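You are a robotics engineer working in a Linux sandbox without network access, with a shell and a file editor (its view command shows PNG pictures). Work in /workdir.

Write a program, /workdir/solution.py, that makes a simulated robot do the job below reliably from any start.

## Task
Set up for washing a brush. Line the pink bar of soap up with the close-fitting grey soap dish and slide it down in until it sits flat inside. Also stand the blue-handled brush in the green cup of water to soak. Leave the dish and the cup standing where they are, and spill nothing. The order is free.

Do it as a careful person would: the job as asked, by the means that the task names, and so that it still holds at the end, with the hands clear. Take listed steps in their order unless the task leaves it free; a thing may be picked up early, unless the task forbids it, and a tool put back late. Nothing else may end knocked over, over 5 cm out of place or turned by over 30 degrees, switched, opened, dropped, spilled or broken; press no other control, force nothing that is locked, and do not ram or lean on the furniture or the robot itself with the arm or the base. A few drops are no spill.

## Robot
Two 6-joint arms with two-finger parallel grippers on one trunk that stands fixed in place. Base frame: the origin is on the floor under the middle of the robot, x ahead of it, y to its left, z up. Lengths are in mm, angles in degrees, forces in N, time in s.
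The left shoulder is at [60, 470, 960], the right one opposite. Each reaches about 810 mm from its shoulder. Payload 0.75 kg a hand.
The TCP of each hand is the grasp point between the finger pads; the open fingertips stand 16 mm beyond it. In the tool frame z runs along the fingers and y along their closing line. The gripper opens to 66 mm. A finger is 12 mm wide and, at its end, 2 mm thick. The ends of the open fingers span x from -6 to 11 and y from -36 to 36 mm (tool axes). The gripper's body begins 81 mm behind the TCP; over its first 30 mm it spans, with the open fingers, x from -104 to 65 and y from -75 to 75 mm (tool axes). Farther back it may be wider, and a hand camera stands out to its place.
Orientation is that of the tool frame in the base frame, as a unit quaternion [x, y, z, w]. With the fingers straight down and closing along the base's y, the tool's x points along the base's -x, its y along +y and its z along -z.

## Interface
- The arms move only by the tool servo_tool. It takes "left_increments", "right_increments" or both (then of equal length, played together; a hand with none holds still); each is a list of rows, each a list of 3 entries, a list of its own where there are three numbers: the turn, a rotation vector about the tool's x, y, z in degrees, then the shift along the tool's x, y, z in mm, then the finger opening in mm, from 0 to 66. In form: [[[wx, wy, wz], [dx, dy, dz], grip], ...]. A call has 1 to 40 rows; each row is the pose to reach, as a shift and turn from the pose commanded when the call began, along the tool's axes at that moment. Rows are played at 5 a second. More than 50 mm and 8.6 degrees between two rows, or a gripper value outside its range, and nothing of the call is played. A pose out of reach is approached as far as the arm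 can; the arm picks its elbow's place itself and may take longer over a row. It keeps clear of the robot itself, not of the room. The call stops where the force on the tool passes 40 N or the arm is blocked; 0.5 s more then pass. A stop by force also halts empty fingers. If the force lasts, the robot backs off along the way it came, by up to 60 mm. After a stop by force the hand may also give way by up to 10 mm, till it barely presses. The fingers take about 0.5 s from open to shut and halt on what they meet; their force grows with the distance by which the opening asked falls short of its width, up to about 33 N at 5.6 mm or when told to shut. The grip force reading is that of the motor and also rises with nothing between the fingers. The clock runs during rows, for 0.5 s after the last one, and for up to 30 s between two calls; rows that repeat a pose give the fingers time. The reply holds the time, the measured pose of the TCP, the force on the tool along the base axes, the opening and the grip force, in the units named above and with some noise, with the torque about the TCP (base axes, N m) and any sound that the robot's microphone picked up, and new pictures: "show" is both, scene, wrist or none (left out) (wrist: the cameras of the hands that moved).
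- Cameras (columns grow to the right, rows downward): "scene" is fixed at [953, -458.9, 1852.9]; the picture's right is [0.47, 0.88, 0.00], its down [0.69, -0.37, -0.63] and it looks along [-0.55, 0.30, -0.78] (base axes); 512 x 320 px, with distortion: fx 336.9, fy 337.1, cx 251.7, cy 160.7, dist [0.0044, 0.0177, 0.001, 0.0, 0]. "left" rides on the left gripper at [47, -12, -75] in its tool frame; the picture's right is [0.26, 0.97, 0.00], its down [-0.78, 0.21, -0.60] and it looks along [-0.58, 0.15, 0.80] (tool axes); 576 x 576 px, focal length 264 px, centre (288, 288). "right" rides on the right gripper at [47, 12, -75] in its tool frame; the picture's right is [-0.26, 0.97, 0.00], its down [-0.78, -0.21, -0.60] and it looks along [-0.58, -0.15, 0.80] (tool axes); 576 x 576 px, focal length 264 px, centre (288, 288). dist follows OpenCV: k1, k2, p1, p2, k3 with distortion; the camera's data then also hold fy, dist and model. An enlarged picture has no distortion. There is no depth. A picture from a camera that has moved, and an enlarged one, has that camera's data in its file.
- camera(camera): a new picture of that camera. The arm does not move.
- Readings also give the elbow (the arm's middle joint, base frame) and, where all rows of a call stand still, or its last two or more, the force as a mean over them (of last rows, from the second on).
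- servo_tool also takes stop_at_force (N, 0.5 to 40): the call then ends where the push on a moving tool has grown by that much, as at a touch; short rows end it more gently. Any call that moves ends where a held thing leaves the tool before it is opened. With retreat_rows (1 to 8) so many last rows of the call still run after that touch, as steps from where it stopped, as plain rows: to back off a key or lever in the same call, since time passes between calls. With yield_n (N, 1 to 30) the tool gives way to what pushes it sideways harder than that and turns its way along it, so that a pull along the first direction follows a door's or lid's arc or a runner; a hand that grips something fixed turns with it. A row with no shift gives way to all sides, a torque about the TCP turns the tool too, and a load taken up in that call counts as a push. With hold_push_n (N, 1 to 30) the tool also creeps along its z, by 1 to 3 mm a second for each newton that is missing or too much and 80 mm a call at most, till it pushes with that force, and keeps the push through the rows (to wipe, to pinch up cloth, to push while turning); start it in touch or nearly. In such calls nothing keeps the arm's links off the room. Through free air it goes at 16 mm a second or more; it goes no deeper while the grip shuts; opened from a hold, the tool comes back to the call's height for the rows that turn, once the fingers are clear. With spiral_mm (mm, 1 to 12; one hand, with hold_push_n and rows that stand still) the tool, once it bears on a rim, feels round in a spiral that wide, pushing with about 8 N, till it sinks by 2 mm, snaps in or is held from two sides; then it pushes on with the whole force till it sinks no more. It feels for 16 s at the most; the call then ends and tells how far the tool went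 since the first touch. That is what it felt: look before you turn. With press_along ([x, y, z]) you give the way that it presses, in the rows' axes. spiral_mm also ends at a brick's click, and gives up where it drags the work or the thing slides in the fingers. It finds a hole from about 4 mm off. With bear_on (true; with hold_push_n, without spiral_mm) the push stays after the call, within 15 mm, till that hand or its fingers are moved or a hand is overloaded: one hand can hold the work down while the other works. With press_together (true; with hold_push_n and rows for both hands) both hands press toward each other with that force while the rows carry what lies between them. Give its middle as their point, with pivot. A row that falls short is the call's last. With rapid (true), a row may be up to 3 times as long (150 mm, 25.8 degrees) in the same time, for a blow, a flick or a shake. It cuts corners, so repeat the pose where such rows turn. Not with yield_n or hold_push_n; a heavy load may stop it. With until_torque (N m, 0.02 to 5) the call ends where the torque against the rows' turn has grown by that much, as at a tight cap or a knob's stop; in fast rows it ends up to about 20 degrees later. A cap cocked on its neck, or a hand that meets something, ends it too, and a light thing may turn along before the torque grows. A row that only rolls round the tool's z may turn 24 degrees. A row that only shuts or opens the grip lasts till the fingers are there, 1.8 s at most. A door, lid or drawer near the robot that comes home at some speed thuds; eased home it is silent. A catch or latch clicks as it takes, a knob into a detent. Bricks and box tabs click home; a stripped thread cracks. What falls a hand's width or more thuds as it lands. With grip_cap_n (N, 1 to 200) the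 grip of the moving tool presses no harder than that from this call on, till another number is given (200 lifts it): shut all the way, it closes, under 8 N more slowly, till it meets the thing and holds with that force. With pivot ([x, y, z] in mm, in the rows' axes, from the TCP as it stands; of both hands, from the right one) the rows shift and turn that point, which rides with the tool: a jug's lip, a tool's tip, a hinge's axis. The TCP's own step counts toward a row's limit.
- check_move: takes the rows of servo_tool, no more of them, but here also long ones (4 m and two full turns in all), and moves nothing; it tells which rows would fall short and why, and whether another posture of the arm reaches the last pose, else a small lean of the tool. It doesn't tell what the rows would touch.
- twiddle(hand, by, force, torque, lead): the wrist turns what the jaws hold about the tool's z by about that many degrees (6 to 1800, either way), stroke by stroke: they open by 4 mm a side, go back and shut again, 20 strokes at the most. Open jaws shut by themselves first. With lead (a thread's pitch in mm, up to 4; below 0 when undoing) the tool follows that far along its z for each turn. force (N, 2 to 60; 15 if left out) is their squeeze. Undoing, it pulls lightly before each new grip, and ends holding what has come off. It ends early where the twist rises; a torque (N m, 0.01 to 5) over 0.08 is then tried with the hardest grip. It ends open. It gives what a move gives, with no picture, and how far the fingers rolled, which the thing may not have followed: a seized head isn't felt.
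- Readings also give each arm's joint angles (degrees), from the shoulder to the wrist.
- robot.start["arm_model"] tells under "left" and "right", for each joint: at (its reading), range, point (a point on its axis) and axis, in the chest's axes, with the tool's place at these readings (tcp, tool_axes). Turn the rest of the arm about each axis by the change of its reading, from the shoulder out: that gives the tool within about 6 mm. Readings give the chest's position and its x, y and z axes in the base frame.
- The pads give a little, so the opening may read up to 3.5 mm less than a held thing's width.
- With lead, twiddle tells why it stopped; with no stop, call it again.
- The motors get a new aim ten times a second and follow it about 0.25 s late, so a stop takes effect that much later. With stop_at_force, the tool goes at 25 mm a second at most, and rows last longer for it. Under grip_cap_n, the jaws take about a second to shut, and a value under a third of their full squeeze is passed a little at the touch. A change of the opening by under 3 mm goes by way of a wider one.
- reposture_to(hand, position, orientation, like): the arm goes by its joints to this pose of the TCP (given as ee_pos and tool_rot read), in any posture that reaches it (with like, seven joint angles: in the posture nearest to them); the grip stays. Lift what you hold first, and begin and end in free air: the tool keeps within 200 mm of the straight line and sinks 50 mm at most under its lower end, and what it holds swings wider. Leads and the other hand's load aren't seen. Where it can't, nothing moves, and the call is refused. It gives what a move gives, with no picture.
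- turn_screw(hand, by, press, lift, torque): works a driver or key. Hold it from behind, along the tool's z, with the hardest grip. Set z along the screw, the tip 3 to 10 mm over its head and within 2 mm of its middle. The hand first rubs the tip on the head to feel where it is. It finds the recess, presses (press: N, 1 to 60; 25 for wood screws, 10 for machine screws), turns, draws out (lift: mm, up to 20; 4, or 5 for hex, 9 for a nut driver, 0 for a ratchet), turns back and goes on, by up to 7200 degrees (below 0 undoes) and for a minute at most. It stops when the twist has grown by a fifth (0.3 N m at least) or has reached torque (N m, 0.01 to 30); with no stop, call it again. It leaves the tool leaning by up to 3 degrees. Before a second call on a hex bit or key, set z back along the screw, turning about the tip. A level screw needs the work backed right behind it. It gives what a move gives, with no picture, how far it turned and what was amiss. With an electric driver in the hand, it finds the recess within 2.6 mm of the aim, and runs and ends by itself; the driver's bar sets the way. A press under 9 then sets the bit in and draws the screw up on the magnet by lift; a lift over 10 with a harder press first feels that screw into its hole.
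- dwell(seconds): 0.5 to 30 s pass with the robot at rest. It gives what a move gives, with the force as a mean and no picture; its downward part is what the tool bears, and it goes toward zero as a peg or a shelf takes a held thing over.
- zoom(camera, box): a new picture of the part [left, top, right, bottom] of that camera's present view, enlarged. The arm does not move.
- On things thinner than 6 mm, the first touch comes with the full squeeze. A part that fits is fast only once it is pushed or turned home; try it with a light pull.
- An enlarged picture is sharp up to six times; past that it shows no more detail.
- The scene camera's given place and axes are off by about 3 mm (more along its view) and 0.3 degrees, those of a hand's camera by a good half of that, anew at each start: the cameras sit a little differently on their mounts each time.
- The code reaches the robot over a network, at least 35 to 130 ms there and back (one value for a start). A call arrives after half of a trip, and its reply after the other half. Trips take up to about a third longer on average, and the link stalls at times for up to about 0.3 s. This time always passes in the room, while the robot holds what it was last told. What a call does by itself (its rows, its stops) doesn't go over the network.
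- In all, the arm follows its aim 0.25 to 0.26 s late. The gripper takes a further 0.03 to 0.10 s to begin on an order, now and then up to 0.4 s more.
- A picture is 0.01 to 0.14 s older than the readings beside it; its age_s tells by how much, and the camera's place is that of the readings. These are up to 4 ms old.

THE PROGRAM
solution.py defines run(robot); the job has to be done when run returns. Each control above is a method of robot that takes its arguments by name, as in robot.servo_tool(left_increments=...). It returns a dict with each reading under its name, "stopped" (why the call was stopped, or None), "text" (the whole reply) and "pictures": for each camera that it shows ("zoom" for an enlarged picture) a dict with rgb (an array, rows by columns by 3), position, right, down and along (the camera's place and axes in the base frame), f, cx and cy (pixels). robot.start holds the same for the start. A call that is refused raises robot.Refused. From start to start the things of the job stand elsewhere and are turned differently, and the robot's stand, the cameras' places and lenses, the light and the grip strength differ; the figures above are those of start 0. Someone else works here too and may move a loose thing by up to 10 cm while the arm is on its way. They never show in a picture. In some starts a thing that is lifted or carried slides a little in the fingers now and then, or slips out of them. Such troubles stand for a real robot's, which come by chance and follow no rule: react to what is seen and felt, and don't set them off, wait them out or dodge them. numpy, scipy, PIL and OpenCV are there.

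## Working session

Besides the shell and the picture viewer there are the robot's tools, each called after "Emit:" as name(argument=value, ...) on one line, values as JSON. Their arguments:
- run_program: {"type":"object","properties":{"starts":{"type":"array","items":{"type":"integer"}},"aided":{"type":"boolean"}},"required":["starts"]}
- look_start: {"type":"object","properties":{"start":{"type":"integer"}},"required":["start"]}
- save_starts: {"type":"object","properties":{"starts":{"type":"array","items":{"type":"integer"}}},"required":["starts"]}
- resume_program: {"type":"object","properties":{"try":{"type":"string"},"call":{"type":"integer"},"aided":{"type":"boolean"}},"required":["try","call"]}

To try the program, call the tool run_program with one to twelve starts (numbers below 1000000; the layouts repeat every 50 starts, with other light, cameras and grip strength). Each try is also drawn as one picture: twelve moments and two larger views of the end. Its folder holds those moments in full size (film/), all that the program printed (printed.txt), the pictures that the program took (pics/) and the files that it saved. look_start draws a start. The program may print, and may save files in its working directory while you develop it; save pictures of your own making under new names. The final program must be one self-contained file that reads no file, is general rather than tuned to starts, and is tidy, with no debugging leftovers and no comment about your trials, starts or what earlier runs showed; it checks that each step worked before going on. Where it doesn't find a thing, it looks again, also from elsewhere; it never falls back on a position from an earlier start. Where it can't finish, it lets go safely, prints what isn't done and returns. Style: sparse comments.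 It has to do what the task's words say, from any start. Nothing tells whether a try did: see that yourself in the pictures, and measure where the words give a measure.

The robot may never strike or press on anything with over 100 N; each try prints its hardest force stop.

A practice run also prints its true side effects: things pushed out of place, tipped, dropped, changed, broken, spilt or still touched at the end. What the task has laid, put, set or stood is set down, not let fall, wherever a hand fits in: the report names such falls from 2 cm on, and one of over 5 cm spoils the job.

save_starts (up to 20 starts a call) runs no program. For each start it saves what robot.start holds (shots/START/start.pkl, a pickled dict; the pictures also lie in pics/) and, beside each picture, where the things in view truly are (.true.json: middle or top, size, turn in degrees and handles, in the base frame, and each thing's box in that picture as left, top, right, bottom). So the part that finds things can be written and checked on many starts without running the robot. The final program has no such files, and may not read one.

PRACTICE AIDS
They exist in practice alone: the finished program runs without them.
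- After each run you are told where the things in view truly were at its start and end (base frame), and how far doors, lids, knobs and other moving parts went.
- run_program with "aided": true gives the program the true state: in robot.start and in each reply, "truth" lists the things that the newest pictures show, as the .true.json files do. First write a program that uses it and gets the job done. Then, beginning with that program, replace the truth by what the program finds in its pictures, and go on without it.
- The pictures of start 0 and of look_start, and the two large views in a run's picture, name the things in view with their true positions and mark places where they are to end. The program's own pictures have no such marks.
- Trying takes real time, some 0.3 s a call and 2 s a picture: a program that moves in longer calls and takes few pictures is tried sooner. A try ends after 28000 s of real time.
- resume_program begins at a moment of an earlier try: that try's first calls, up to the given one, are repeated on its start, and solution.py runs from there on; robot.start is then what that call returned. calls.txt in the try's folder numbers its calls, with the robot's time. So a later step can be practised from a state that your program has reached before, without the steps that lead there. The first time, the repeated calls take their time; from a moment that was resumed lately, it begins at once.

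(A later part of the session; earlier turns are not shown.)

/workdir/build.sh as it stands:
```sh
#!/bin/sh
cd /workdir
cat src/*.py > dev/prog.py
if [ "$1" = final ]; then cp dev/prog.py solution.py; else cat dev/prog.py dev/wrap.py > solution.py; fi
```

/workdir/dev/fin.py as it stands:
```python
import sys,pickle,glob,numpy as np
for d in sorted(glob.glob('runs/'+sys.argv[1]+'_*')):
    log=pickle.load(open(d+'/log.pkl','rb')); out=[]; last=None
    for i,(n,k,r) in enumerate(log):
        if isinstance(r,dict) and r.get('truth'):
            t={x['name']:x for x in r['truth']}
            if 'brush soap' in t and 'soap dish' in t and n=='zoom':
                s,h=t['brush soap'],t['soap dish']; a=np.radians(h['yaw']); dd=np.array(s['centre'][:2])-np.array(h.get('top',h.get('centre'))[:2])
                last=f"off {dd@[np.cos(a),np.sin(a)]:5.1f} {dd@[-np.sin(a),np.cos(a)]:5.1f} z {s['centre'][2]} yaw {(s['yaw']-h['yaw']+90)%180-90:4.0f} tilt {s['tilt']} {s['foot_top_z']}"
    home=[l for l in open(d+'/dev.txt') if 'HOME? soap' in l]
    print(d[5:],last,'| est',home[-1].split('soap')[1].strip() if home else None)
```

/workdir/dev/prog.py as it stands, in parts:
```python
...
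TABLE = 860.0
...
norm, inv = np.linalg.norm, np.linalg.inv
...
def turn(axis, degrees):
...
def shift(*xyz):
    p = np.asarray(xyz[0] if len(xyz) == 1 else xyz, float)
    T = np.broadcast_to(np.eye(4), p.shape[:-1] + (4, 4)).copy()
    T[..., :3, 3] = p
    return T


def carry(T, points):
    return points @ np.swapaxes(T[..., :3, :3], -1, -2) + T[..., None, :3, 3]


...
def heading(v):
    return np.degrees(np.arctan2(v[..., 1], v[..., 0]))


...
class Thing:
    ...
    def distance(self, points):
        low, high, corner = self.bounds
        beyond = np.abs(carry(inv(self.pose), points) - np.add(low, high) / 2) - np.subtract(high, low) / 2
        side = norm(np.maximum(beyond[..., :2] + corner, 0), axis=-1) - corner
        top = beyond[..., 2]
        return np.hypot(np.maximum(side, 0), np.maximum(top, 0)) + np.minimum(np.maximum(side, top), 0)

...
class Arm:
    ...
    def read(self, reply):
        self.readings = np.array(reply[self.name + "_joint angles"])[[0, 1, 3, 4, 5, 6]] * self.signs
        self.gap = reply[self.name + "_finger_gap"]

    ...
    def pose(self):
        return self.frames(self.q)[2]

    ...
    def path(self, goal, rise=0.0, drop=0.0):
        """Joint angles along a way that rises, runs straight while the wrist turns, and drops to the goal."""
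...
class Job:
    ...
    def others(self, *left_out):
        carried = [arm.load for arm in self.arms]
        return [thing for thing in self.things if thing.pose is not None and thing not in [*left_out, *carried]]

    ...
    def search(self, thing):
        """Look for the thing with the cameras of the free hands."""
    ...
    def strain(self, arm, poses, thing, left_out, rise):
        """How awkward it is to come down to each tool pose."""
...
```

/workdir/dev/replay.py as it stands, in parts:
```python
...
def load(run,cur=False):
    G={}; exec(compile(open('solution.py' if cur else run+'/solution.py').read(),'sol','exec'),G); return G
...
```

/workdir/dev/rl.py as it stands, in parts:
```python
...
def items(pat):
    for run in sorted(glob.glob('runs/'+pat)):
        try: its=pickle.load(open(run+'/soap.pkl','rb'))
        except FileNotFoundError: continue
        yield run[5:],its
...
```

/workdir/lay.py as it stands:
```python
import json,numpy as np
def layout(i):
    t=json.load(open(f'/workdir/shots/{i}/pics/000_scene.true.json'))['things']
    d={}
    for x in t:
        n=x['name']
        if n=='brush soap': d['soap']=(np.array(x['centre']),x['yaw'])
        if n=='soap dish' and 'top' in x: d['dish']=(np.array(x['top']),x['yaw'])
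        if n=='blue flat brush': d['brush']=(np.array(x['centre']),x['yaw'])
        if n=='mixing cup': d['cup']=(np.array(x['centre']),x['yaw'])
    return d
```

Emit:
run_program(starts=[101,103,105,109,110,114,116,118,120,122,126,131], aided=true)

```text
start 101: the program ran to its end; ended at 101 s after 87 calls; force stops 0; side effects: none; picture: runs/027_start101/film.png
truly, at the start (base frame, mm): brush soap middle [563.0, -288.0, 875.0], turned -6.0 degrees; soap dish top [538.0, -132.0, 870.0], turned -61.0 degrees; blue flat brush middle [400.0, -2.0, 866.0], turned -70.0 degrees; mixing cup middle [472.0, 303.0, 910.0], turned -165.0 degrees; blue flat brush bristles middle [437.0, -100.0, 864.0], turned to 0.4 degrees (shut 0.0, open 55.0); soap dish middle [538.0, -132.0, 872.0], turned -61.0 degrees
truly, at the end (base frame, mm): brush soap middle [537.0, -135.0, 884.0], turned 113.0 degrees; soap dish top [536.0, -133.0, 870.0], turned -62.0 degrees; blue flat brush middle [400.0, -2.0, 866.0], turned -70.0 degrees; mixing cup middle [472.0, 303.0, 910.0], turned -165.0 degrees
truly, parts that move: blue flat brush bristles turns from 0 (shut) to 55 (open) degrees: 0.4 at the start, 0.4 to 0.4 on the way, 0.4 at the end; wide flat brush bristles turns from 0 (shut) to 55 (open) degrees: 0.6 at the start, 0.6 to 0.6 on the way, 0.6 at the end; mist bottle button slides from 0 (shut) to 6 (open) mm: -0 at the start, -0 to -0 on the way, -0 at the end
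DROP soap [-32.3 -16.9  55.0] yaw -61.4 pitch -0.0
Setback with the soap: dropped on purpose.
Done: the soap lies in the dish and the brush stands in the cup.
cpu 13 calls 87

start 103: the program ran to its end; ended at 103 s after 132 calls; force stops 0; side effects: none; picture: runs/027_start103/film.png
truly, at the start (base frame, mm): brush soap middle [437.0, -225.0, 875.0], turned -174.0 degrees; soap dish top [522.0, -4.0, 870.0], turned -97.0 degrees; blue flat brush middle [432.0, 129.0, 866.0], turned 22.0 degrees; mixing cup middle [438.0, 237.0, 910.0], turned -14.0 degrees; soap dish middle [522.0, -4.0, 872.0], turned -97.0 degrees; blue flat brush bristles middle [529.0, 168.0, 864.0], turned to 0.4 degrees (shut 0.0, open 55.0)
truly, at the end (base frame, mm): brush soap middle [644.0, -46.0, 875.0], turned -81.0 degrees; soap dish top [522.0, -4.0, 870.0], turned -97.0 degrees; blue flat brush middle [432.0, 129.0, 866.0], turned 22.0 degrees; mixing cup middle [438.0, 237.0, 910.0], turned -14.0 degrees
truly, parts that move: blue flat brush bristles turns from 0 (shut) to 55 (open) degrees: 0.4 at the start, 0.4 to 0.4 on the way, 0.4 at the end; wide flat brush bristles turns from 0 (shut) to 55 (open) degrees: 0.6 at the start, 0.6 to 0.6 on the way, 0.6 at the end
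on purpose.
Setback with the soap: it cannot be reached.
Setback with the soap: it cannot be reached.
Setback with the soap: it cannot be reached.
Setback with the soap: it cannot be reached.
Setback with the soap: it cannot be reached.
Setback with the soap: it cannot be reached.
Setback with the soap: it cannot be reached.
Setback with the soap: it cannot be reached.
Setback with the soap: it cannot be reached.
Setback with the soap: it cannot be reached.
Not done: the soap is not in the dish.
cpu 12 calls 132

start 105: the program ran to its end; ended at 136 s after 119 calls; force stops 0; side effects: none; picture: runs/027_start105/film.png
truly, at the start (base frame, mm): brush soap middle [422.0, -210.0, 875.0], turned 1.0 degrees; soap dish top [456.0, -32.0, 870.0], turned -124.0 degrees; blue flat brush middle [432.0, 232.0, 866.0], turned -126.0 degrees; mixing cup middle [557.0, 167.0, 910.0], turned -104.0 degrees; blue flat brush bristles middle [371.0, 147.0, 864.0], turned to 0.4 degrees (shut 0.0, open 55.0); soap dish middle [456.0, -32.0, 872.0], turned -124.0 degrees
truly, at the end (base frame, mm): brush soap middle [456.0, -32.0, 884.0], turned 56.0 degrees; soap dish top [456.0, -32.0, 870.0], turned -124.0 degrees; blue flat brush middle [432.0, 232.0, 866.0], turned -126.0 degrees; mixing cup middle [557.0, 167.0, 910.0], turned -104.0 degrees; blue flat brush bristles middle [371.0, 147.0, 864.0], turned to 0.4 degrees (shut 0.0, open 55.0)
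truly, parts that move: blue flat brush bristles turns from 0 (shut) to 55 (open) degrees: 0.4 at the start, 0.4 to 0.4 on the way, 0.4 at the end; wide flat brush bristles turns from 0 (shut) to 55 (open) degrees: 0.6 at the start, 0.6 to 0.6 on the way, 0.6 at the end
DROP soap [-56.6   7.6  55.0] yaw 24.8 pitch -0.0 
Setback with the soap: dropped on purpose.
Done: the soap lies in the dish and the brush stands in the cup.
cpu 16 calls 119

start 109: the program ran to its end; ended at 169 s after 134 calls; force stops 0; side effects: none; picture: runs/027_start109/film.png
truly, at the start (base frame, mm): brush soap middle [457.0, -349.0, 875.0], turned 163.0 degrees; soap dish top [428.0, -146.0, 870.0], turned -169.0 degrees; blue flat brush middle [468.0, -13.0, 866.0], turned 163.0 degrees; mixing cup middle [507.0, 128.0, 910.0], turned -130.0 degrees; soap dish middle [428.0, -146.0, 872.0], turned -169.0 degrees; blue flat brush bristles middle [368.0, 18.0, 864.0], turned to 0.4 degrees (shut 0.0, open 55.0)
truly, at the end (base frame, mm): brush soap middle [426.0, -146.0, 884.0], turned 7.0 degrees; soap dish top [428.0, -146.0, 870.0], turned -169.0 degrees; blue flat brush middle [468.0, -13.0, 866.0], turned 163.0 degrees; mixing cup middle [507.0, 128.0, 910.0], turned -130.0 degrees
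truly, parts that move: blue flat brush bristles turns from 0 (shut) to 55 (open) degrees: 0.4 at the start, 0.4 to 0.4 on the way, 0.4 at the end; wide flat brush bristles turns from 0 (shut) to 55 (open) degrees: 0.6 at the start, 0.6 to 0.6 on the way, 0.6 at the end
Setback with the soap: the soap is not where it was.
Setback with the soap: it slipped out.
DROP soap [ 18.1 -47.0  55.0] yaw 142.3 pitch -0.0
Setback with the soap: dropped on purpose.
Done: the soap lies in the dish and the brush stands in the cup.
cpu 17 calls 134

start 110: the program ran to its end; ended at 99 s after 95 calls; force stops 0; side effects: none; picture: runs/027_start110/film.png
truly, at the start (base frame, mm): brush soap middle [394.0, -358.0, 875.0], turned 84.0 degrees; soap dish top [437.0, -177.0, 870.0], turned 137.0 degrees; blue flat brush middle [364.0, 51.0, 866.0], turned -71.0 degrees; mixing cup middle [522.0, 223.0, 910.0], turned -81.0 degrees; soap dish middle [437.0, -177.0, 872.0], turned 137.0 degrees; blue flat brush bristles middle [398.0, -49.0, 864.0], turned to 0.4 degrees (shut 0.0, open 55.0)
truly, at the end (base frame, mm): brush soap middle [437.0, -176.0, 884.0], turned 136.0 degrees; soap dish top [437.0, -177.0, 870.0], turned 137.0 degrees; blue flat brush middle [364.0, 51.0, 866.0], turned -71.0 degrees; mixing cup middle [522.0, 223.0, 910.0], turned -81.0 degrees; soap dish middle [437.0, -177.0, 872.0], turned 137.0 degrees; wide flat brush middle [620.0, -548.0, 866.0], turned 83.0 degrees; wide flat brush bristles middle [633.0, -434.0, 866.0], turned to 0.6 degrees (shut 0.0, open 55.0)
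truly, parts that move: blue flat brush bristles turns from 0 (shut) to 55 (open) degrees: 0.4 at the start, 0.4 to 0.4 on the way, 0.4 at the end; wide flat brush bristles turns from 0 (shut) to 55 (open) degrees: 0.6 at the start, 0.6 to 0.6 on the way, 0.6 at the end
Setback with the soap: the soap is not where it was.
DROP soap [-12.6  23.9  55.0] yaw 25.5 pitch -0.0 
Setback with the soap: dropped on purpose.
Done: the soap lies in the dish and the brush stands in the cup.
cpu 13 calls 95

start 114: the program ran to its end; ended at 100 s after 91 calls; force stops 0; side effects: none; picture: runs/027_start114/film.png
truly, at the start (base frame, mm): brush soap middle [427.0, -245.0, 875.0], turned -170.0 degrees; soap dish top [414.0, -33.0, 870.0], turned 61.0 degrees; blue flat brush middle [232.0, -13.0, 866.0], turned 92.0 degrees; mixing cup middle [389.0, 153.0, 910.0], turned -3.0 degrees; blue flat brush bristles middle [227.0, 92.0, 864.0], turned to 0.4 degrees (shut 0.0, open 55.0); soap dish middle [414.0, -33.0, 872.0], turned 61.0 degrees
truly, at the end (base frame, mm): brush soap middle [415.0, -32.0, 884.0], turned -119.0 degrees; soap dish top [414.0, -33.0, 870.0], turned 61.0 degrees; blue flat brush middle [232.0, -13.0, 866.0], turned 92.0 degrees; mixing cup middle [389.0, 153.0, 910.0], turned -3.0 degrees; wide flat brush middle [520.0, -548.0, 866.0], turned 83.0 degrees; wide flat brush bristles middle [533.0, -434.0, 866.0], turned to 0.6 degrees (shut 0.0, open 55.0); cobalt blue paint tube middle [610.0, -559.0, 871.0], turned -72.0 degrees
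truly, parts that move: blue flat brush bristles turns from 0 (shut) to 55 (open) degrees: 0.4 at the start, 0.4 to 0.4 on the way, 0.4 at the end; wide flat brush bristles turns from 0 (shut) to 55 (open) degrees: 0.6 at the start, 0.6 to 0.6 on the way, 0.6 at the end; mist bottle button slides from 0 (shut) to 6 (open) mm: -0 at the start, -0 to -0 on the way, -0 at the end
DROP soap [-45.5 -18.5  55.0] yaw 27.8 pitch -0.0 
Setback with the soap: dropped on purpose.
Done: the soap lies in the dish and the brush stands in the cup.
cpu 13 calls 91

start 116: the program ran to its end; ended at 179 s after 139 calls; force stops 0; side effects: none; picture: runs/027_start116/film.png
truly, at the start (base frame, mm): brush soap middle [524.0, -331.0, 875.0], turned 87.0 degrees; soap dish top [478.0, -85.0, 870.0], turned -103.0 degrees; blue flat brush middle [386.0, 197.0, 866.0], turned -95.0 degrees; mixing cup middle [585.0, 309.0, 910.0], turned 28.0 degrees; blue flat brush bristles middle [377.0, 93.0, 864.0], turned to 0.4 degrees (shut 0.0, open 55.0); soap dish middle [478.0, -85.0, 872.0], turned -103.0 degrees
truly, at the end (base frame, mm): brush soap middle [478.0, -83.0, 884.0], turned 75.0 degrees; soap dish top [478.0, -85.0, 870.0], turned -103.0 degrees; blue flat brush middle [386.0, 197.0, 866.0], turned -95.0 degrees; mixing cup middle [585.0, 309.0, 910.0], turned 28.0 degrees
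truly, parts that move: blue flat brush bristles turns from 0 (shut) to 55 (open) degrees: 0.4 at the start, 0.4 to 0.4 on the way, 0.4 at the end; wide flat brush bristles turns from 0 (shut) to 55 (open) degrees: 0.6 at the start, 0.6 to 0.6 on the way, 0.6 at the end; mist bottle button slides from 0 (shut) to 6 (open) mm: -0 at the start, -0 to -0 on the way, -0 at the end
Setback with the soap: it slipped out.
Setback with the soap: it slipped out.
Done: the soap lies in the dish and the brush stands in the cup.
cpu 17 calls 139

start 118: the program ran to its end; ended at 121 s after 109 calls; force stops 0; side effects: none; picture: runs/027_start118/film.png
truly, at the start (base frame, mm): brush soap middle [426.0, -217.0, 875.0], turned -122.0 degrees; soap dish top [568.0, -50.0, 870.0], turned 86.0 degrees; blue flat brush middle [470.0, 115.0, 866.0], turned 137.0 degrees; mixing cup middle [506.0, 309.0, 910.0], turned 12.0 degrees; blue flat brush bristles middle [393.0, 186.0, 864.0], turned to 0.4 degrees (shut 0.0, open 55.0); soap dish middle [568.0, -50.0, 872.0], turned 86.0 degrees
truly, at the end (base frame, mm): brush soap middle [569.0, -50.0, 884.0], turned -95.0 degrees; soap dish top [568.0, -50.0, 870.0], turned 86.0 degrees; blue flat brush middle [470.0, 115.0, 866.0], turned 137.0 degrees; mixing cup middle [506.0, 309.0, 910.0], turned 12.0 degrees; blue flat brush bristles middle [393.0, 186.0, 864.0], turned to 0.4 degrees (shut 0.0, open 55.0)
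truly, parts that move: blue flat brush bristles turns from 0 (shut) to 55 (open) degrees: 0.4 at the start, 0.4 to 0.4 on the way, 0.4 at the end; wide flat brush bristles turns from 0 (shut) to 55 (open) degrees: 0.6 at the start, 0.6 to 0.6 on the way, 0.6 at the end; mist bottle button slides from 0 (shut) to 6 (open) mm: -0 at the start, -0 to -0 on the way, -0 at the end
DROP soap [-84.7  15.2  55.0] yaw -16.6 pitch -0.0
Setback with the soap: dropped on purpose.
Done: the soap lies in the dish and the brush stands in the cup.
cpu 13 calls 109

start 120: the program ran to its end; ended at 91 s after 89 calls; force stops 0; side effects: none; picture: runs/027_start120/film.png
truly, at the start (base frame, mm): brush soap middle [552.0, -392.0, 875.0], turned -19.0 degrees; soap dish top [533.0, -176.0, 870.0], turned -64.0 degrees; blue flat brush middle [456.0, 120.0, 866.0], turned -118.0 degrees; mixing cup middle [589.0, 363.0, 910.0], turned 60.0 degrees; blue flat brush bristles middle [407.0, 27.0, 864.0], turned to 0.4 degrees (shut 0.0, open 55.0); soap dish middle [533.0, -176.0, 872.0], turned -64.0 degrees
truly, at the end (base frame, mm): brush soap middle [533.0, -176.0, 884.0], turned 116.0 degrees; soap dish top [533.0, -176.0, 870.0], turned -64.0 degrees; blue flat brush middle [456.0, 120.0, 866.0], turned -118.0 degrees; mixing cup middle [589.0, 363.0, 910.0], turned 60.0 degrees
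truly, parts that move: blue flat brush bristles turns from 0 (shut) to 55 (open) degrees: 0.4 at the start, 0.4 to 0.4 on the way, 0.4 at the end; wide flat brush bristles turns from 0 (shut) to 55 (open) degrees: 0.6 at the start, 0.6 to 0.6 on the way, 0.6 at the end; mist bottle button slides from 0 (shut) to 6 (open) mm: -0 at the start, -0 to -0 on the way, -0 at the end
DROP soap [22.3 23.6 55.0] yaw -129.0 pitch -0.0 r
Setback with the soap: dropped on purpose.
Done: the soap lies in the dish and the brush stands in the cup.
cpu 11 calls 89

start 122: the program ran to its end; ended at 96 s after 128 calls; force stops 0; side effects: none; picture: runs/027_start122/film.png
truly, at the start (base frame, mm): brush soap middle [544.0, -193.0, 875.0], turned -88.0 degrees; soap dish top [513.0, -77.0, 870.0], turned -14.0 degrees; blue flat brush middle [389.0, -60.0, 866.0], turned 85.0 degrees; mixing cup middle [403.0, 189.0, 910.0], turned -118.0 degrees; blue flat brush bristles middle [398.0, 45.0, 864.0], turned to 0.4 degrees (shut 0.0, open 55.0); soap dish middle [513.0, -77.0, 872.0], turned -14.0 degrees
truly, at the end (base frame, mm): brush soap middle [648.0, -51.0, 875.0], turned 159.0 degrees; soap dish top [513.0, -77.0, 870.0], turned -14.0 degrees; blue flat brush middle [389.0, -60.0, 866.0], turned 85.0 degrees; mixing cup middle [403.0, 189.0, 910.0], turned -118.0 degrees; wide flat brush middle [620.0, -498.0, 866.0], turned 83.0 degrees
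truly, parts that move: blue flat brush bristles turns from 0 (shut) to 55 (open) degrees: 0.4 at the start, 0.4 to 0.4 on the way, 0.4 at the end; wide flat brush bristles turns from 0 (shut) to 55 (open) degrees: 0.6 at the start, 0.6 to 0.6 on the way, 0.6 at the end; mist bottle button slides from 0 (shut) to 6 (open) mm: -0 at the start, -0 to -0 on the way, -0 at the end
on purpose.
Setback with the soap: it cannot be reached.
Setback with the soap: it cannot be reached.
Setback with the soap: it cannot be reached.
Setback with the soap: it cannot be reached.
Setback with the soap: it cannot be reached.
Setback with the soap: it cannot be reached.
Setback with the soap: it cannot be reached.
Setback with the soap: it cannot be reached.
Setback with the soap: it cannot be reached.
Setback with the soap: it cannot be reached.
Not done: the soap is not in the dish.
cpu 15 calls 128

start 126: the program ran to its end; ended at 102 s after 93 calls; force stops 0; side effects: none; picture: runs/027_start126/film.png
truly, at the start (base frame, mm): brush soap middle [519.0, -287.0, 875.0], turned -142.0 degrees; soap dish top [445.0, -74.0, 870.0], turned -157.0 degrees; blue flat brush middle [428.0, 204.0, 866.0], turned -77.0 degrees; mixing cup middle [596.0, 307.0, 910.0], turned -176.0 degrees; soap dish middle [445.0, -74.0, 872.0], turned -157.0 degrees; blue flat brush bristles middle [451.0, 102.0, 864.0], turned to 0.4 degrees (shut 0.0, open 55.0)
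truly, at the end (base frame, mm): brush soap middle [446.0, -74.0, 884.0], turned -157.0 degrees; soap dish top [445.0, -74.0, 870.0], turned -157.0 degrees; blue flat brush middle [428.0, 204.0, 866.0], turned -77.0 degrees; mixing cup middle [596.0, 307.0, 910.0], turned -176.0 degrees
truly, parts that move: blue flat brush bristles turns from 0 (shut) to 55 (open) degrees: 0.4 at the start, 0.4 to 0.4 on the way, 0.4 at the end; wide flat brush bristles turns from 0 (shut) to 55 (open) degrees: 0.6 at the start, 0.6 to 0.6 on the way, 0.6 at the end; mist bottle button slides from 0 (shut) to 6 (open) mm: -0 at the start, -0 to -0 on the way, -0 at the end
DROP soap [ -2.5 -38.4  55.0] yaw -134.5 pitch -0.
Setback with the soap: dropped on purpose.
Done: the soap lies in the dish and the brush stands in the cup.
cpu 10 calls 93

start 131: the program ran to its end; ended at 94 s after 92 calls; force stops 0; side effects: none; picture: runs/027_start131/film.png
truly, at the start (base frame, mm): brush soap middle [525.0, -219.0, 875.0], turned -69.0 degrees; soap dish top [400.0, -69.0, 870.0], turned -44.0 degrees; blue flat brush middle [439.0, 68.0, 866.0], turned 158.0 degrees; mixing cup middle [489.0, 201.0, 910.0], turned 69.0 degrees; blue flat brush bristles middle [341.0, 107.0, 864.0], turned to 0.4 degrees (shut 0.0, open 55.0); soap dish middle [400.0, -69.0, 872.0], turned -44.0 degrees
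truly, at the end (base frame, mm): brush soap middle [401.0, -68.0, 884.0], turned -47.0 degrees; soap dish top [400.0, -69.0, 870.0], turned -44.0 degrees; blue flat brush middle [439.0, 68.0, 866.0], turned 158.0 degrees; mixing cup middle [489.0, 201.0, 910.0], turned 69.0 degrees; wide flat brush middle [620.0, -498.0, 866.0], turned 83.0 degrees
truly, parts that move: blue flat brush bristles turns from 0 (shut) to 55 (open) degrees: 0.4 at the start, 0.4 to 0.4 on the way, 0.4 at the end; wide flat brush bristles turns from 0 (shut) to 55 (open) degrees: 0.6 at the start, 0.6 to 0.6 on the way, 0.6 at the end; mist bottle button slides from 0 (shut) to 6 (open) mm: -0 at the start, -0 to -0 on the way, -0 at the end
Setback with the soap: it slipped out.
Done: the soap lies in the dish and the brush stands in the cup.
cpu 12 calls 92
```

```bash
cd /workdir && python dev/fin.py 027 | cut -c1-90; for s in 103 122; do grep "DROP\|HOME\|RAKED" runs/027_start$s/dev.txt | cut -c1-110 | head -4; done; python - <<'E'
import glob,re,numpy as np
# where things were re-found after "not where it was"
for d in sorted(glob.glob('runs/01[2-9]_*')+glob.glob('runs/02[2-7]_*')):
    try: L=open(d+'/dev.txt').read().splitlines()
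    except: continue
    last={}; pend=None
    for l in L:
        if 'DROP' in l: break
        m=re.search(r'GRASP (\w+) .* at \[(.*?)\] yaw (\S+)',l)
        if m:
            p=np.array([float(x) for x in m.group(2).split()][:2]+[float(m.group(3))])
            if pend==m.group(1) and np.linalg.norm((p-last[pend])[:2])>15:
                r=lambda p: min(np.hypot(p[0]-60,abs(p[1])-470),999)
                print(d[5:],pend,last[pend].round(),'->',p.round(),'moved',round(np.linalg.norm((p-last[pend])[:2])),'reach',round(r(last[pend])),round(r(p)))
            pend=None; last[m.group(1)]=p
        m=re.search(r'Setback with the (\w+): the (soap|brush) is not where',l)
        if m: pend=m.group(1)
        if 'dish is not where' in l or 'cup is not where' in l: print(d[5:],l)
E
```

```text
027_start101 off   2.2  -0.1 z 884.0 yaw   -5 tilt 0 [869.0, 899.0] | est True [-1.3  0.9 
027_start103 off  26.8 126.2 z 875.0 yaw   16 tilt 180 [860.0, 890.0] | est None
027_start105 off   0.0   0.0 z 884.0 yaw    0 tilt 0 [869.0, 899.0] | est True [ 1.1  0.9 
027_start109 off   2.0  -0.4 z 884.0 yaw   -4 tilt 0 [869.0, 899.0] | est True [-2.5 -0.7 
027_start110 off   0.7  -0.7 z 884.0 yaw   -1 tilt 0 [869.0, 899.0] | est True [-0.4 -1.3 
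027_start114 off   1.4  -0.4 z 884.0 yaw    0 tilt 0 [869.0, 899.0] | est True [ 1.3 -0.2 
027_start116 off  -1.9  -0.4 z 884.0 yaw   -2 tilt 0 [869.0, 899.0] | est True [ 0.7  0.5 
027_start118 off   0.1  -1.0 z 884.0 yaw   -1 tilt 0 [869.0, 899.0] | est True [-0.6 -1.4 
027_start120 off   0.0   0.0 z 884.0 yaw    0 tilt 0 [869.0, 899.0] | est True [ 0.4  0.8 
027_start122 off 124.7  57.9 z 875.0 yaw   -7 tilt 0 [860.0, 890.0] | est False [-65.1 -40
027_start126 off  -0.9   0.4 z 884.0 yaw    0 tilt 0 [869.0, 899.0] | est True [ 0.8 -1.0 
027_start131 off   0.0   1.4 z 884.0 yaw   -3 tilt 0 [869.0, 899.0] | est True [ 0.9 -0.3 
DROP soap [-26.7 -43.2  55.0] yaw -11.9 pitch -0.0
#59 RAKED (true tilt 93 [606.0, -48.0, 889.0])
DROP soap [-62.1 -27.2  55.0] yaw -162.0 pitch -0.
#45 HOME? soap False [-65.1 -40.7  28.0] yaw -11.4 pitch -0.0 roll 0.0
#55 RAKED (true tilt 0 [641.0, -48.0, 875.0])
016_start0 brush [ 580.   37. -124.] -> [ 594.  -40. -148.] moved 78 reach 677 686
016_start21 soap [ 516. -225.   74.] -> [ 442. -197.   84.] moved 79 reach 517 470
017_start11 brush [470.  -3.  77.] -> [483. -74.  87.] moved 73 reach 622 579
017_start13 soap [ 507. -195.  106.] -> [ 529. -252.  108.] moved 61 reach 525 517
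017_start15 soap [ 517. -324.   89.] -> [ 577. -304.   82.] moved 63 reach 480 543
017_start21 soap [ 516. -225.   74.] -> [ 527. -171.   74.] moved 56 reach 517 555
017_start22 soap [ 538. -194.   92.] -> [ 463. -226.   99.] moved 81 reach 552 471
017_start33 soap [ 588. -221.   72.] -> [ 543. -184.   82.] moved 59 reach 584 561
018_start19 soap [ 462. -224.   74.] -> [ 510. -254.   86.] moved 56 reach 472 499
018_start20 soap [ 554. -393.  162.] -> [ 572. -299.  152.] moved 95 reach 500 540
018_start3 soap [ 434. -228.    6.] -> [ 455. -154.   17.] moved 77 reach 446 506
018_start7 soap [ 514. -234.   87.] -> [ 562. -290.   92.] moved 74 reach 512 533
019_start24 brush [402. 177. -82.] -> [ 522.  138. -152.] moved 125 reach 451 569
019_start26 soap [ 480. -169.   27.] -> [ 525. -196.   46.] moved 52 reach 517 540
019_start30 soap [ 526. -455.   16.] -> [ 474. -400.   10.] moved 75 reach 466 420
019_start36 soap [ 524. -197.  153.] -> [ 551. -135.  147.] moved 68 reach 538 595
019_start38 soap [ 509. -390.    6.] -> [ 416. -393.    3.] moved 93 reach 456 365
019_start39 Coming in afresh with the brush: the cup is not where it was.
019_start39 Setback with the brush: the cup is not where it was.
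019_start40 soap [ 490. -216.  157.] -> [ 517. -304.  146.] moved 92 reach 499 486
022_start21 soap [ 516. -225.   74.] -> [ 579. -155.   74.] moved 95 reach 517 608
022_start43 soap [508. -80.  -6.] -> [541. -27.  10.] moved 63 reach 593 653
022_start47 brush [ 411.  249. -101.] -> [ 449.  201. -120.] moved 62 reach 414 473
022_start8 soap [ 423. -195.  136.] -> [ 448. -131.  132.] moved 69 reach 456 516
023_start13 brush [ 354.  215. -101.] -> [ 444.  132. -161.] moved 122 reach 389 511
023_start19 brush [329. 260. -85.] -> [ 429.  231. -105.] moved 105 reach 341 440
023_start30 brush [ 499.   47. -106.] -> [ 575.   49. -133.] moved 76 reach 610 665
023_start44 brush [ 315.  293. -122.] -> [ 398.  294. -150.] moved 82 reach 311 381
024_start19 soap [ 462. -224.   74.] -> [ 389. -203.   80.] moved 76 reach 472 424
024_start2 soap [ 454. -266.   30.] -> [ 486. -319.   32.] moved 61 reach 444 452
025_start28 soap [ 417. -272.  120.] -> [ 428. -364.  119.] moved 92 reach 408 383
026_start7 soap [ 514. -234.   87.] -> [ 437. -222.   90.] moved 78 reach 512 451
027_start109 soap [ 460. -346.  163.] -> [ 479. -444.  168.] moved 100 reach 418 419
027_start110 soap [ 390. -360.   84.] -> [ 360. -402.   81.] moved 52 reach 348 308
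```

```bash
cd /workdir && cat dev/t5.py; echo ------; cat dev/t4.py | head -40
```

```text
import sys,pickle,time; sys.path.insert(0,'dev'); sys.path.insert(0,'.')
from prog import *
from lay import layout
class R: pass
for i in map(int,sys.argv[1:]) if sys.argv[1:] else range(50):
    r=R(); r.start=pickle.load(open(f'shots/{i}/start.pkl','rb')); J=Job(r); L=layout(i)
    J.map.weight[(J.map.grid[...,0]>np.min([L[k][0][0] for k in L])-60)&(J.map.grid[...,0]<640)]=1
    for th in J.things:
        p,y=L[th.name]; th.pose=shift(p[0],p[1],TABLE+th.rest)@turn('z',y)@shift(-20*(th.name=='brush'),0,0)
    th=J.soap; out=f'{i:2d}'; show=False; t0=time.time()
    for _ in range(3):
        try: arm,g=J.choose_grasp(th)
        except Setback as e: out+=' blocked'; J.brush.pose=J.brush.homes(64,23)[27]; show=True; continue
        q,lean=arm.solve(th.pose@g); g2=inv(th.pose)@arm.frames(q)[2]
        c=J.home_strain(arm,th,g2[None])[:,0]; arm.grasp=g2; arm.load=th
        out+=f' | {arm.name[0]} tilt {np.degrees(np.arcsin(-g[2,0])):3.0f} roll {np.degrees(np.arcsin(g[2,1])):2.0f} x {(g@[3,0,16,1])[0]:3.0f} lean {lean:2.0f} home {c.min():4.1f}'
        if c.min()>DETOUR:
            rest,oc=J.choose_rest(arm,th)
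            if oc+DETOUR<c.min(): th.pose=rest; arm.load=None; out+=f' REST {oc:.1f}'; show=True; continue
        q2,l2=arm.solve(th.homes()[c.argmin()]@g2); T=arm.frames(q2)[2]@inv(g2); ro=np.degrees(np.arcsin(T[2,1]))
        out+=f' lean {l2:2.0f} pitch {np.degrees(np.arcsin(T[2,0])):3.0f} roll {ro:3.0f}'; show|=abs(ro)>1.5 or l2>3 or lean>3 or abs(g[2,1])>.01
        break
    if show: print(out,f'{time.time()-t0:.0f}s')
------
import sys,pickle,time; sys.path.insert(0,'dev'); sys.path.insert(0,'.')
from prog import *
from lay import layout
np.set_printoptions(precision=0,suppress=True,linewidth=200,floatmode='fixed')
class R: pass
for i in map(int,sys.argv[1:]) if sys.argv[1:] else range(50):
    r=R(); r.start=pickle.load(open(f'shots/{i}/start.pkl','rb')); J=Job(r); L=layout(i)
    J.map.weight[(J.map.grid[...,0]>np.min([L[k][0][0] for k in L])-60)&(J.map.grid[...,0]<640)]=1
    for th in J.things:
        p,y=L[th.name]; th.pose=shift(p[0],p[1],TABLE+th.rest)@turn('z',y)@shift(-20*(th.name=='brush'),0,0)
    out=f'{i:2d}'
    for th in (J.soap,J.brush):
        t0=time.time()
        try: arm,g=J.choose_grasp(th)
        except Setback as e: out+=f' | {th.name} {e}'; continue
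        c=J.home_strain(arm,th,g[None])[:,0]; q,lean=arm.solve(th.pose@g); q2,l2=arm.solve(th.homes()[c.argmin()]@g)
        out+=f' | {th.name} {arm.name[0]} {"F" if g[1,1]<0 else " "} tilt {np.degrees(np.arcsin(-g[2,0])):3.0f} x {(g@[3,0,16,1])[0]:3.0f} pick {J.strain(arm,(th.pose@g)[None],th,[],70)[0]:4.1f} lean {lean:2.0f} home {c.min():4.1f} lean {l2:2.0f} {q2[2:]} {time.time()-t0:.1f}s'
        if th is J.soap: th.pose=th.homes()[0]
    print(out)
```

```bash
cd /workdir && ./build.sh && cat > dev/mc.py <<'E'
import sys,pickle,time; sys.path.insert(0,'dev'); sys.path.insert(0,'.')
from prog import *
from lay import layout
np.set_printoptions(precision=0,suppress=True,linewidth=200,floatmode='fixed')
class R: pass
rng=np.random.default_rng(0); res={'soap':[],'brush':[]}
r=R(); r.start=pickle.load(open(f'shots/0/start.pkl','rb')); J=Job(r)
for i in range(50):
    L=layout(i)
    for th in J.things:
        p,y=L[th.name]; th.pose=shift(p[0],p[1],TABLE+th.rest)@turn('z',y)@shift(-20*(th.name=='brush'),0,0)
    for th in (J.soap,J.brush):
        P=th.pose.copy(); n=0
        while n<20:
            a,d=rng.uniform(0,6.283),rng.uniform(50,100)
            th.pose=shift(d*np.cos(a),d*np.sin(a),0)@P@shift(20*(th.name=='brush'),0,0)@turn('z',rng.uniform(-25,25))@shift(-20*(th.name=='brush'),0,0)
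            if min(o.distance(carry(th.pose,th.hull)).min() for o in J.others(th))<15: continue
            n+=1
            c=min((J.strain(arm,th.pose@th.grasps,th,[],70)+th.grasp_strain).min() for arm in J.arms)
            res[th.name].append(c)
            if c>40: print(i,th.name,th.pose[:2,3],round(heading(th.pose[:3,0])),'reach',round(np.hypot(th.pose[0,3]-60,abs(th.pose[1,3])-470)),round(c,1))
        th.pose=P
for k,v in res.items(): v=np.array(v); print(k,len(v),'inf',np.isinf(v).sum(),'>40',(v>40).sum(),'>20',(v>20).sum(),'>10',(v>10).sum())
E
python dev/mc.py
```

```text
0 brush [635.  94.] -103 reach 687 inf
0 brush [630. 123.] -105 reach 667 inf
9 brush [520.  20.] 139 reach 644 45.1
11 soap [ 686. -347.] -72 reach 638 inf
35 soap [638. -89.] -33 reach 693 inf
35 soap [620. -88.] -33 reach 678 56.2
41 soap [ 609. -133.] -66 reach 644 inf
41 soap [ 648. -216.] -65 reach 640 inf
48 soap [ 675. -182.] -56 reach 679 inf
48 soap [ 684. -173.] -46 reach 691 inf
48 soap [ 688. -239.] -78 reach 669 inf
48 soap [ 683. -248.] -75 reach 662 inf
48 soap [ 714. -243.] -69 reach 692 inf
48 soap [ 683. -207.] -72 reach 676 inf
48 soap [ 691. -194.] -53 reach 689 inf
48 brush [667. 114.] 85 reach 703 inf
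48 brush [638.  71.] 87 reach 702 inf
48 brush [644. 129.] 87 reach 676 inf
48 brush [631. 109.] 93 reach 675 42.1
48 brush [677. 102.] 96 reach 718 inf
48 brush [691.  90.] 116 reach 736 inf
48 brush [678.  66.] 106 reach 738 52.3
48 brush [633. 154.] 90 reach 654 57.0
48 brush [652. 129.] 90 reach 684 inf
48 brush [674.  78.] 103 reach 728 inf
soap 1000 inf 11 >40 12 >20 14 >10 25
brush 1000 inf 9 >40 13 >20 25 >10 52
```

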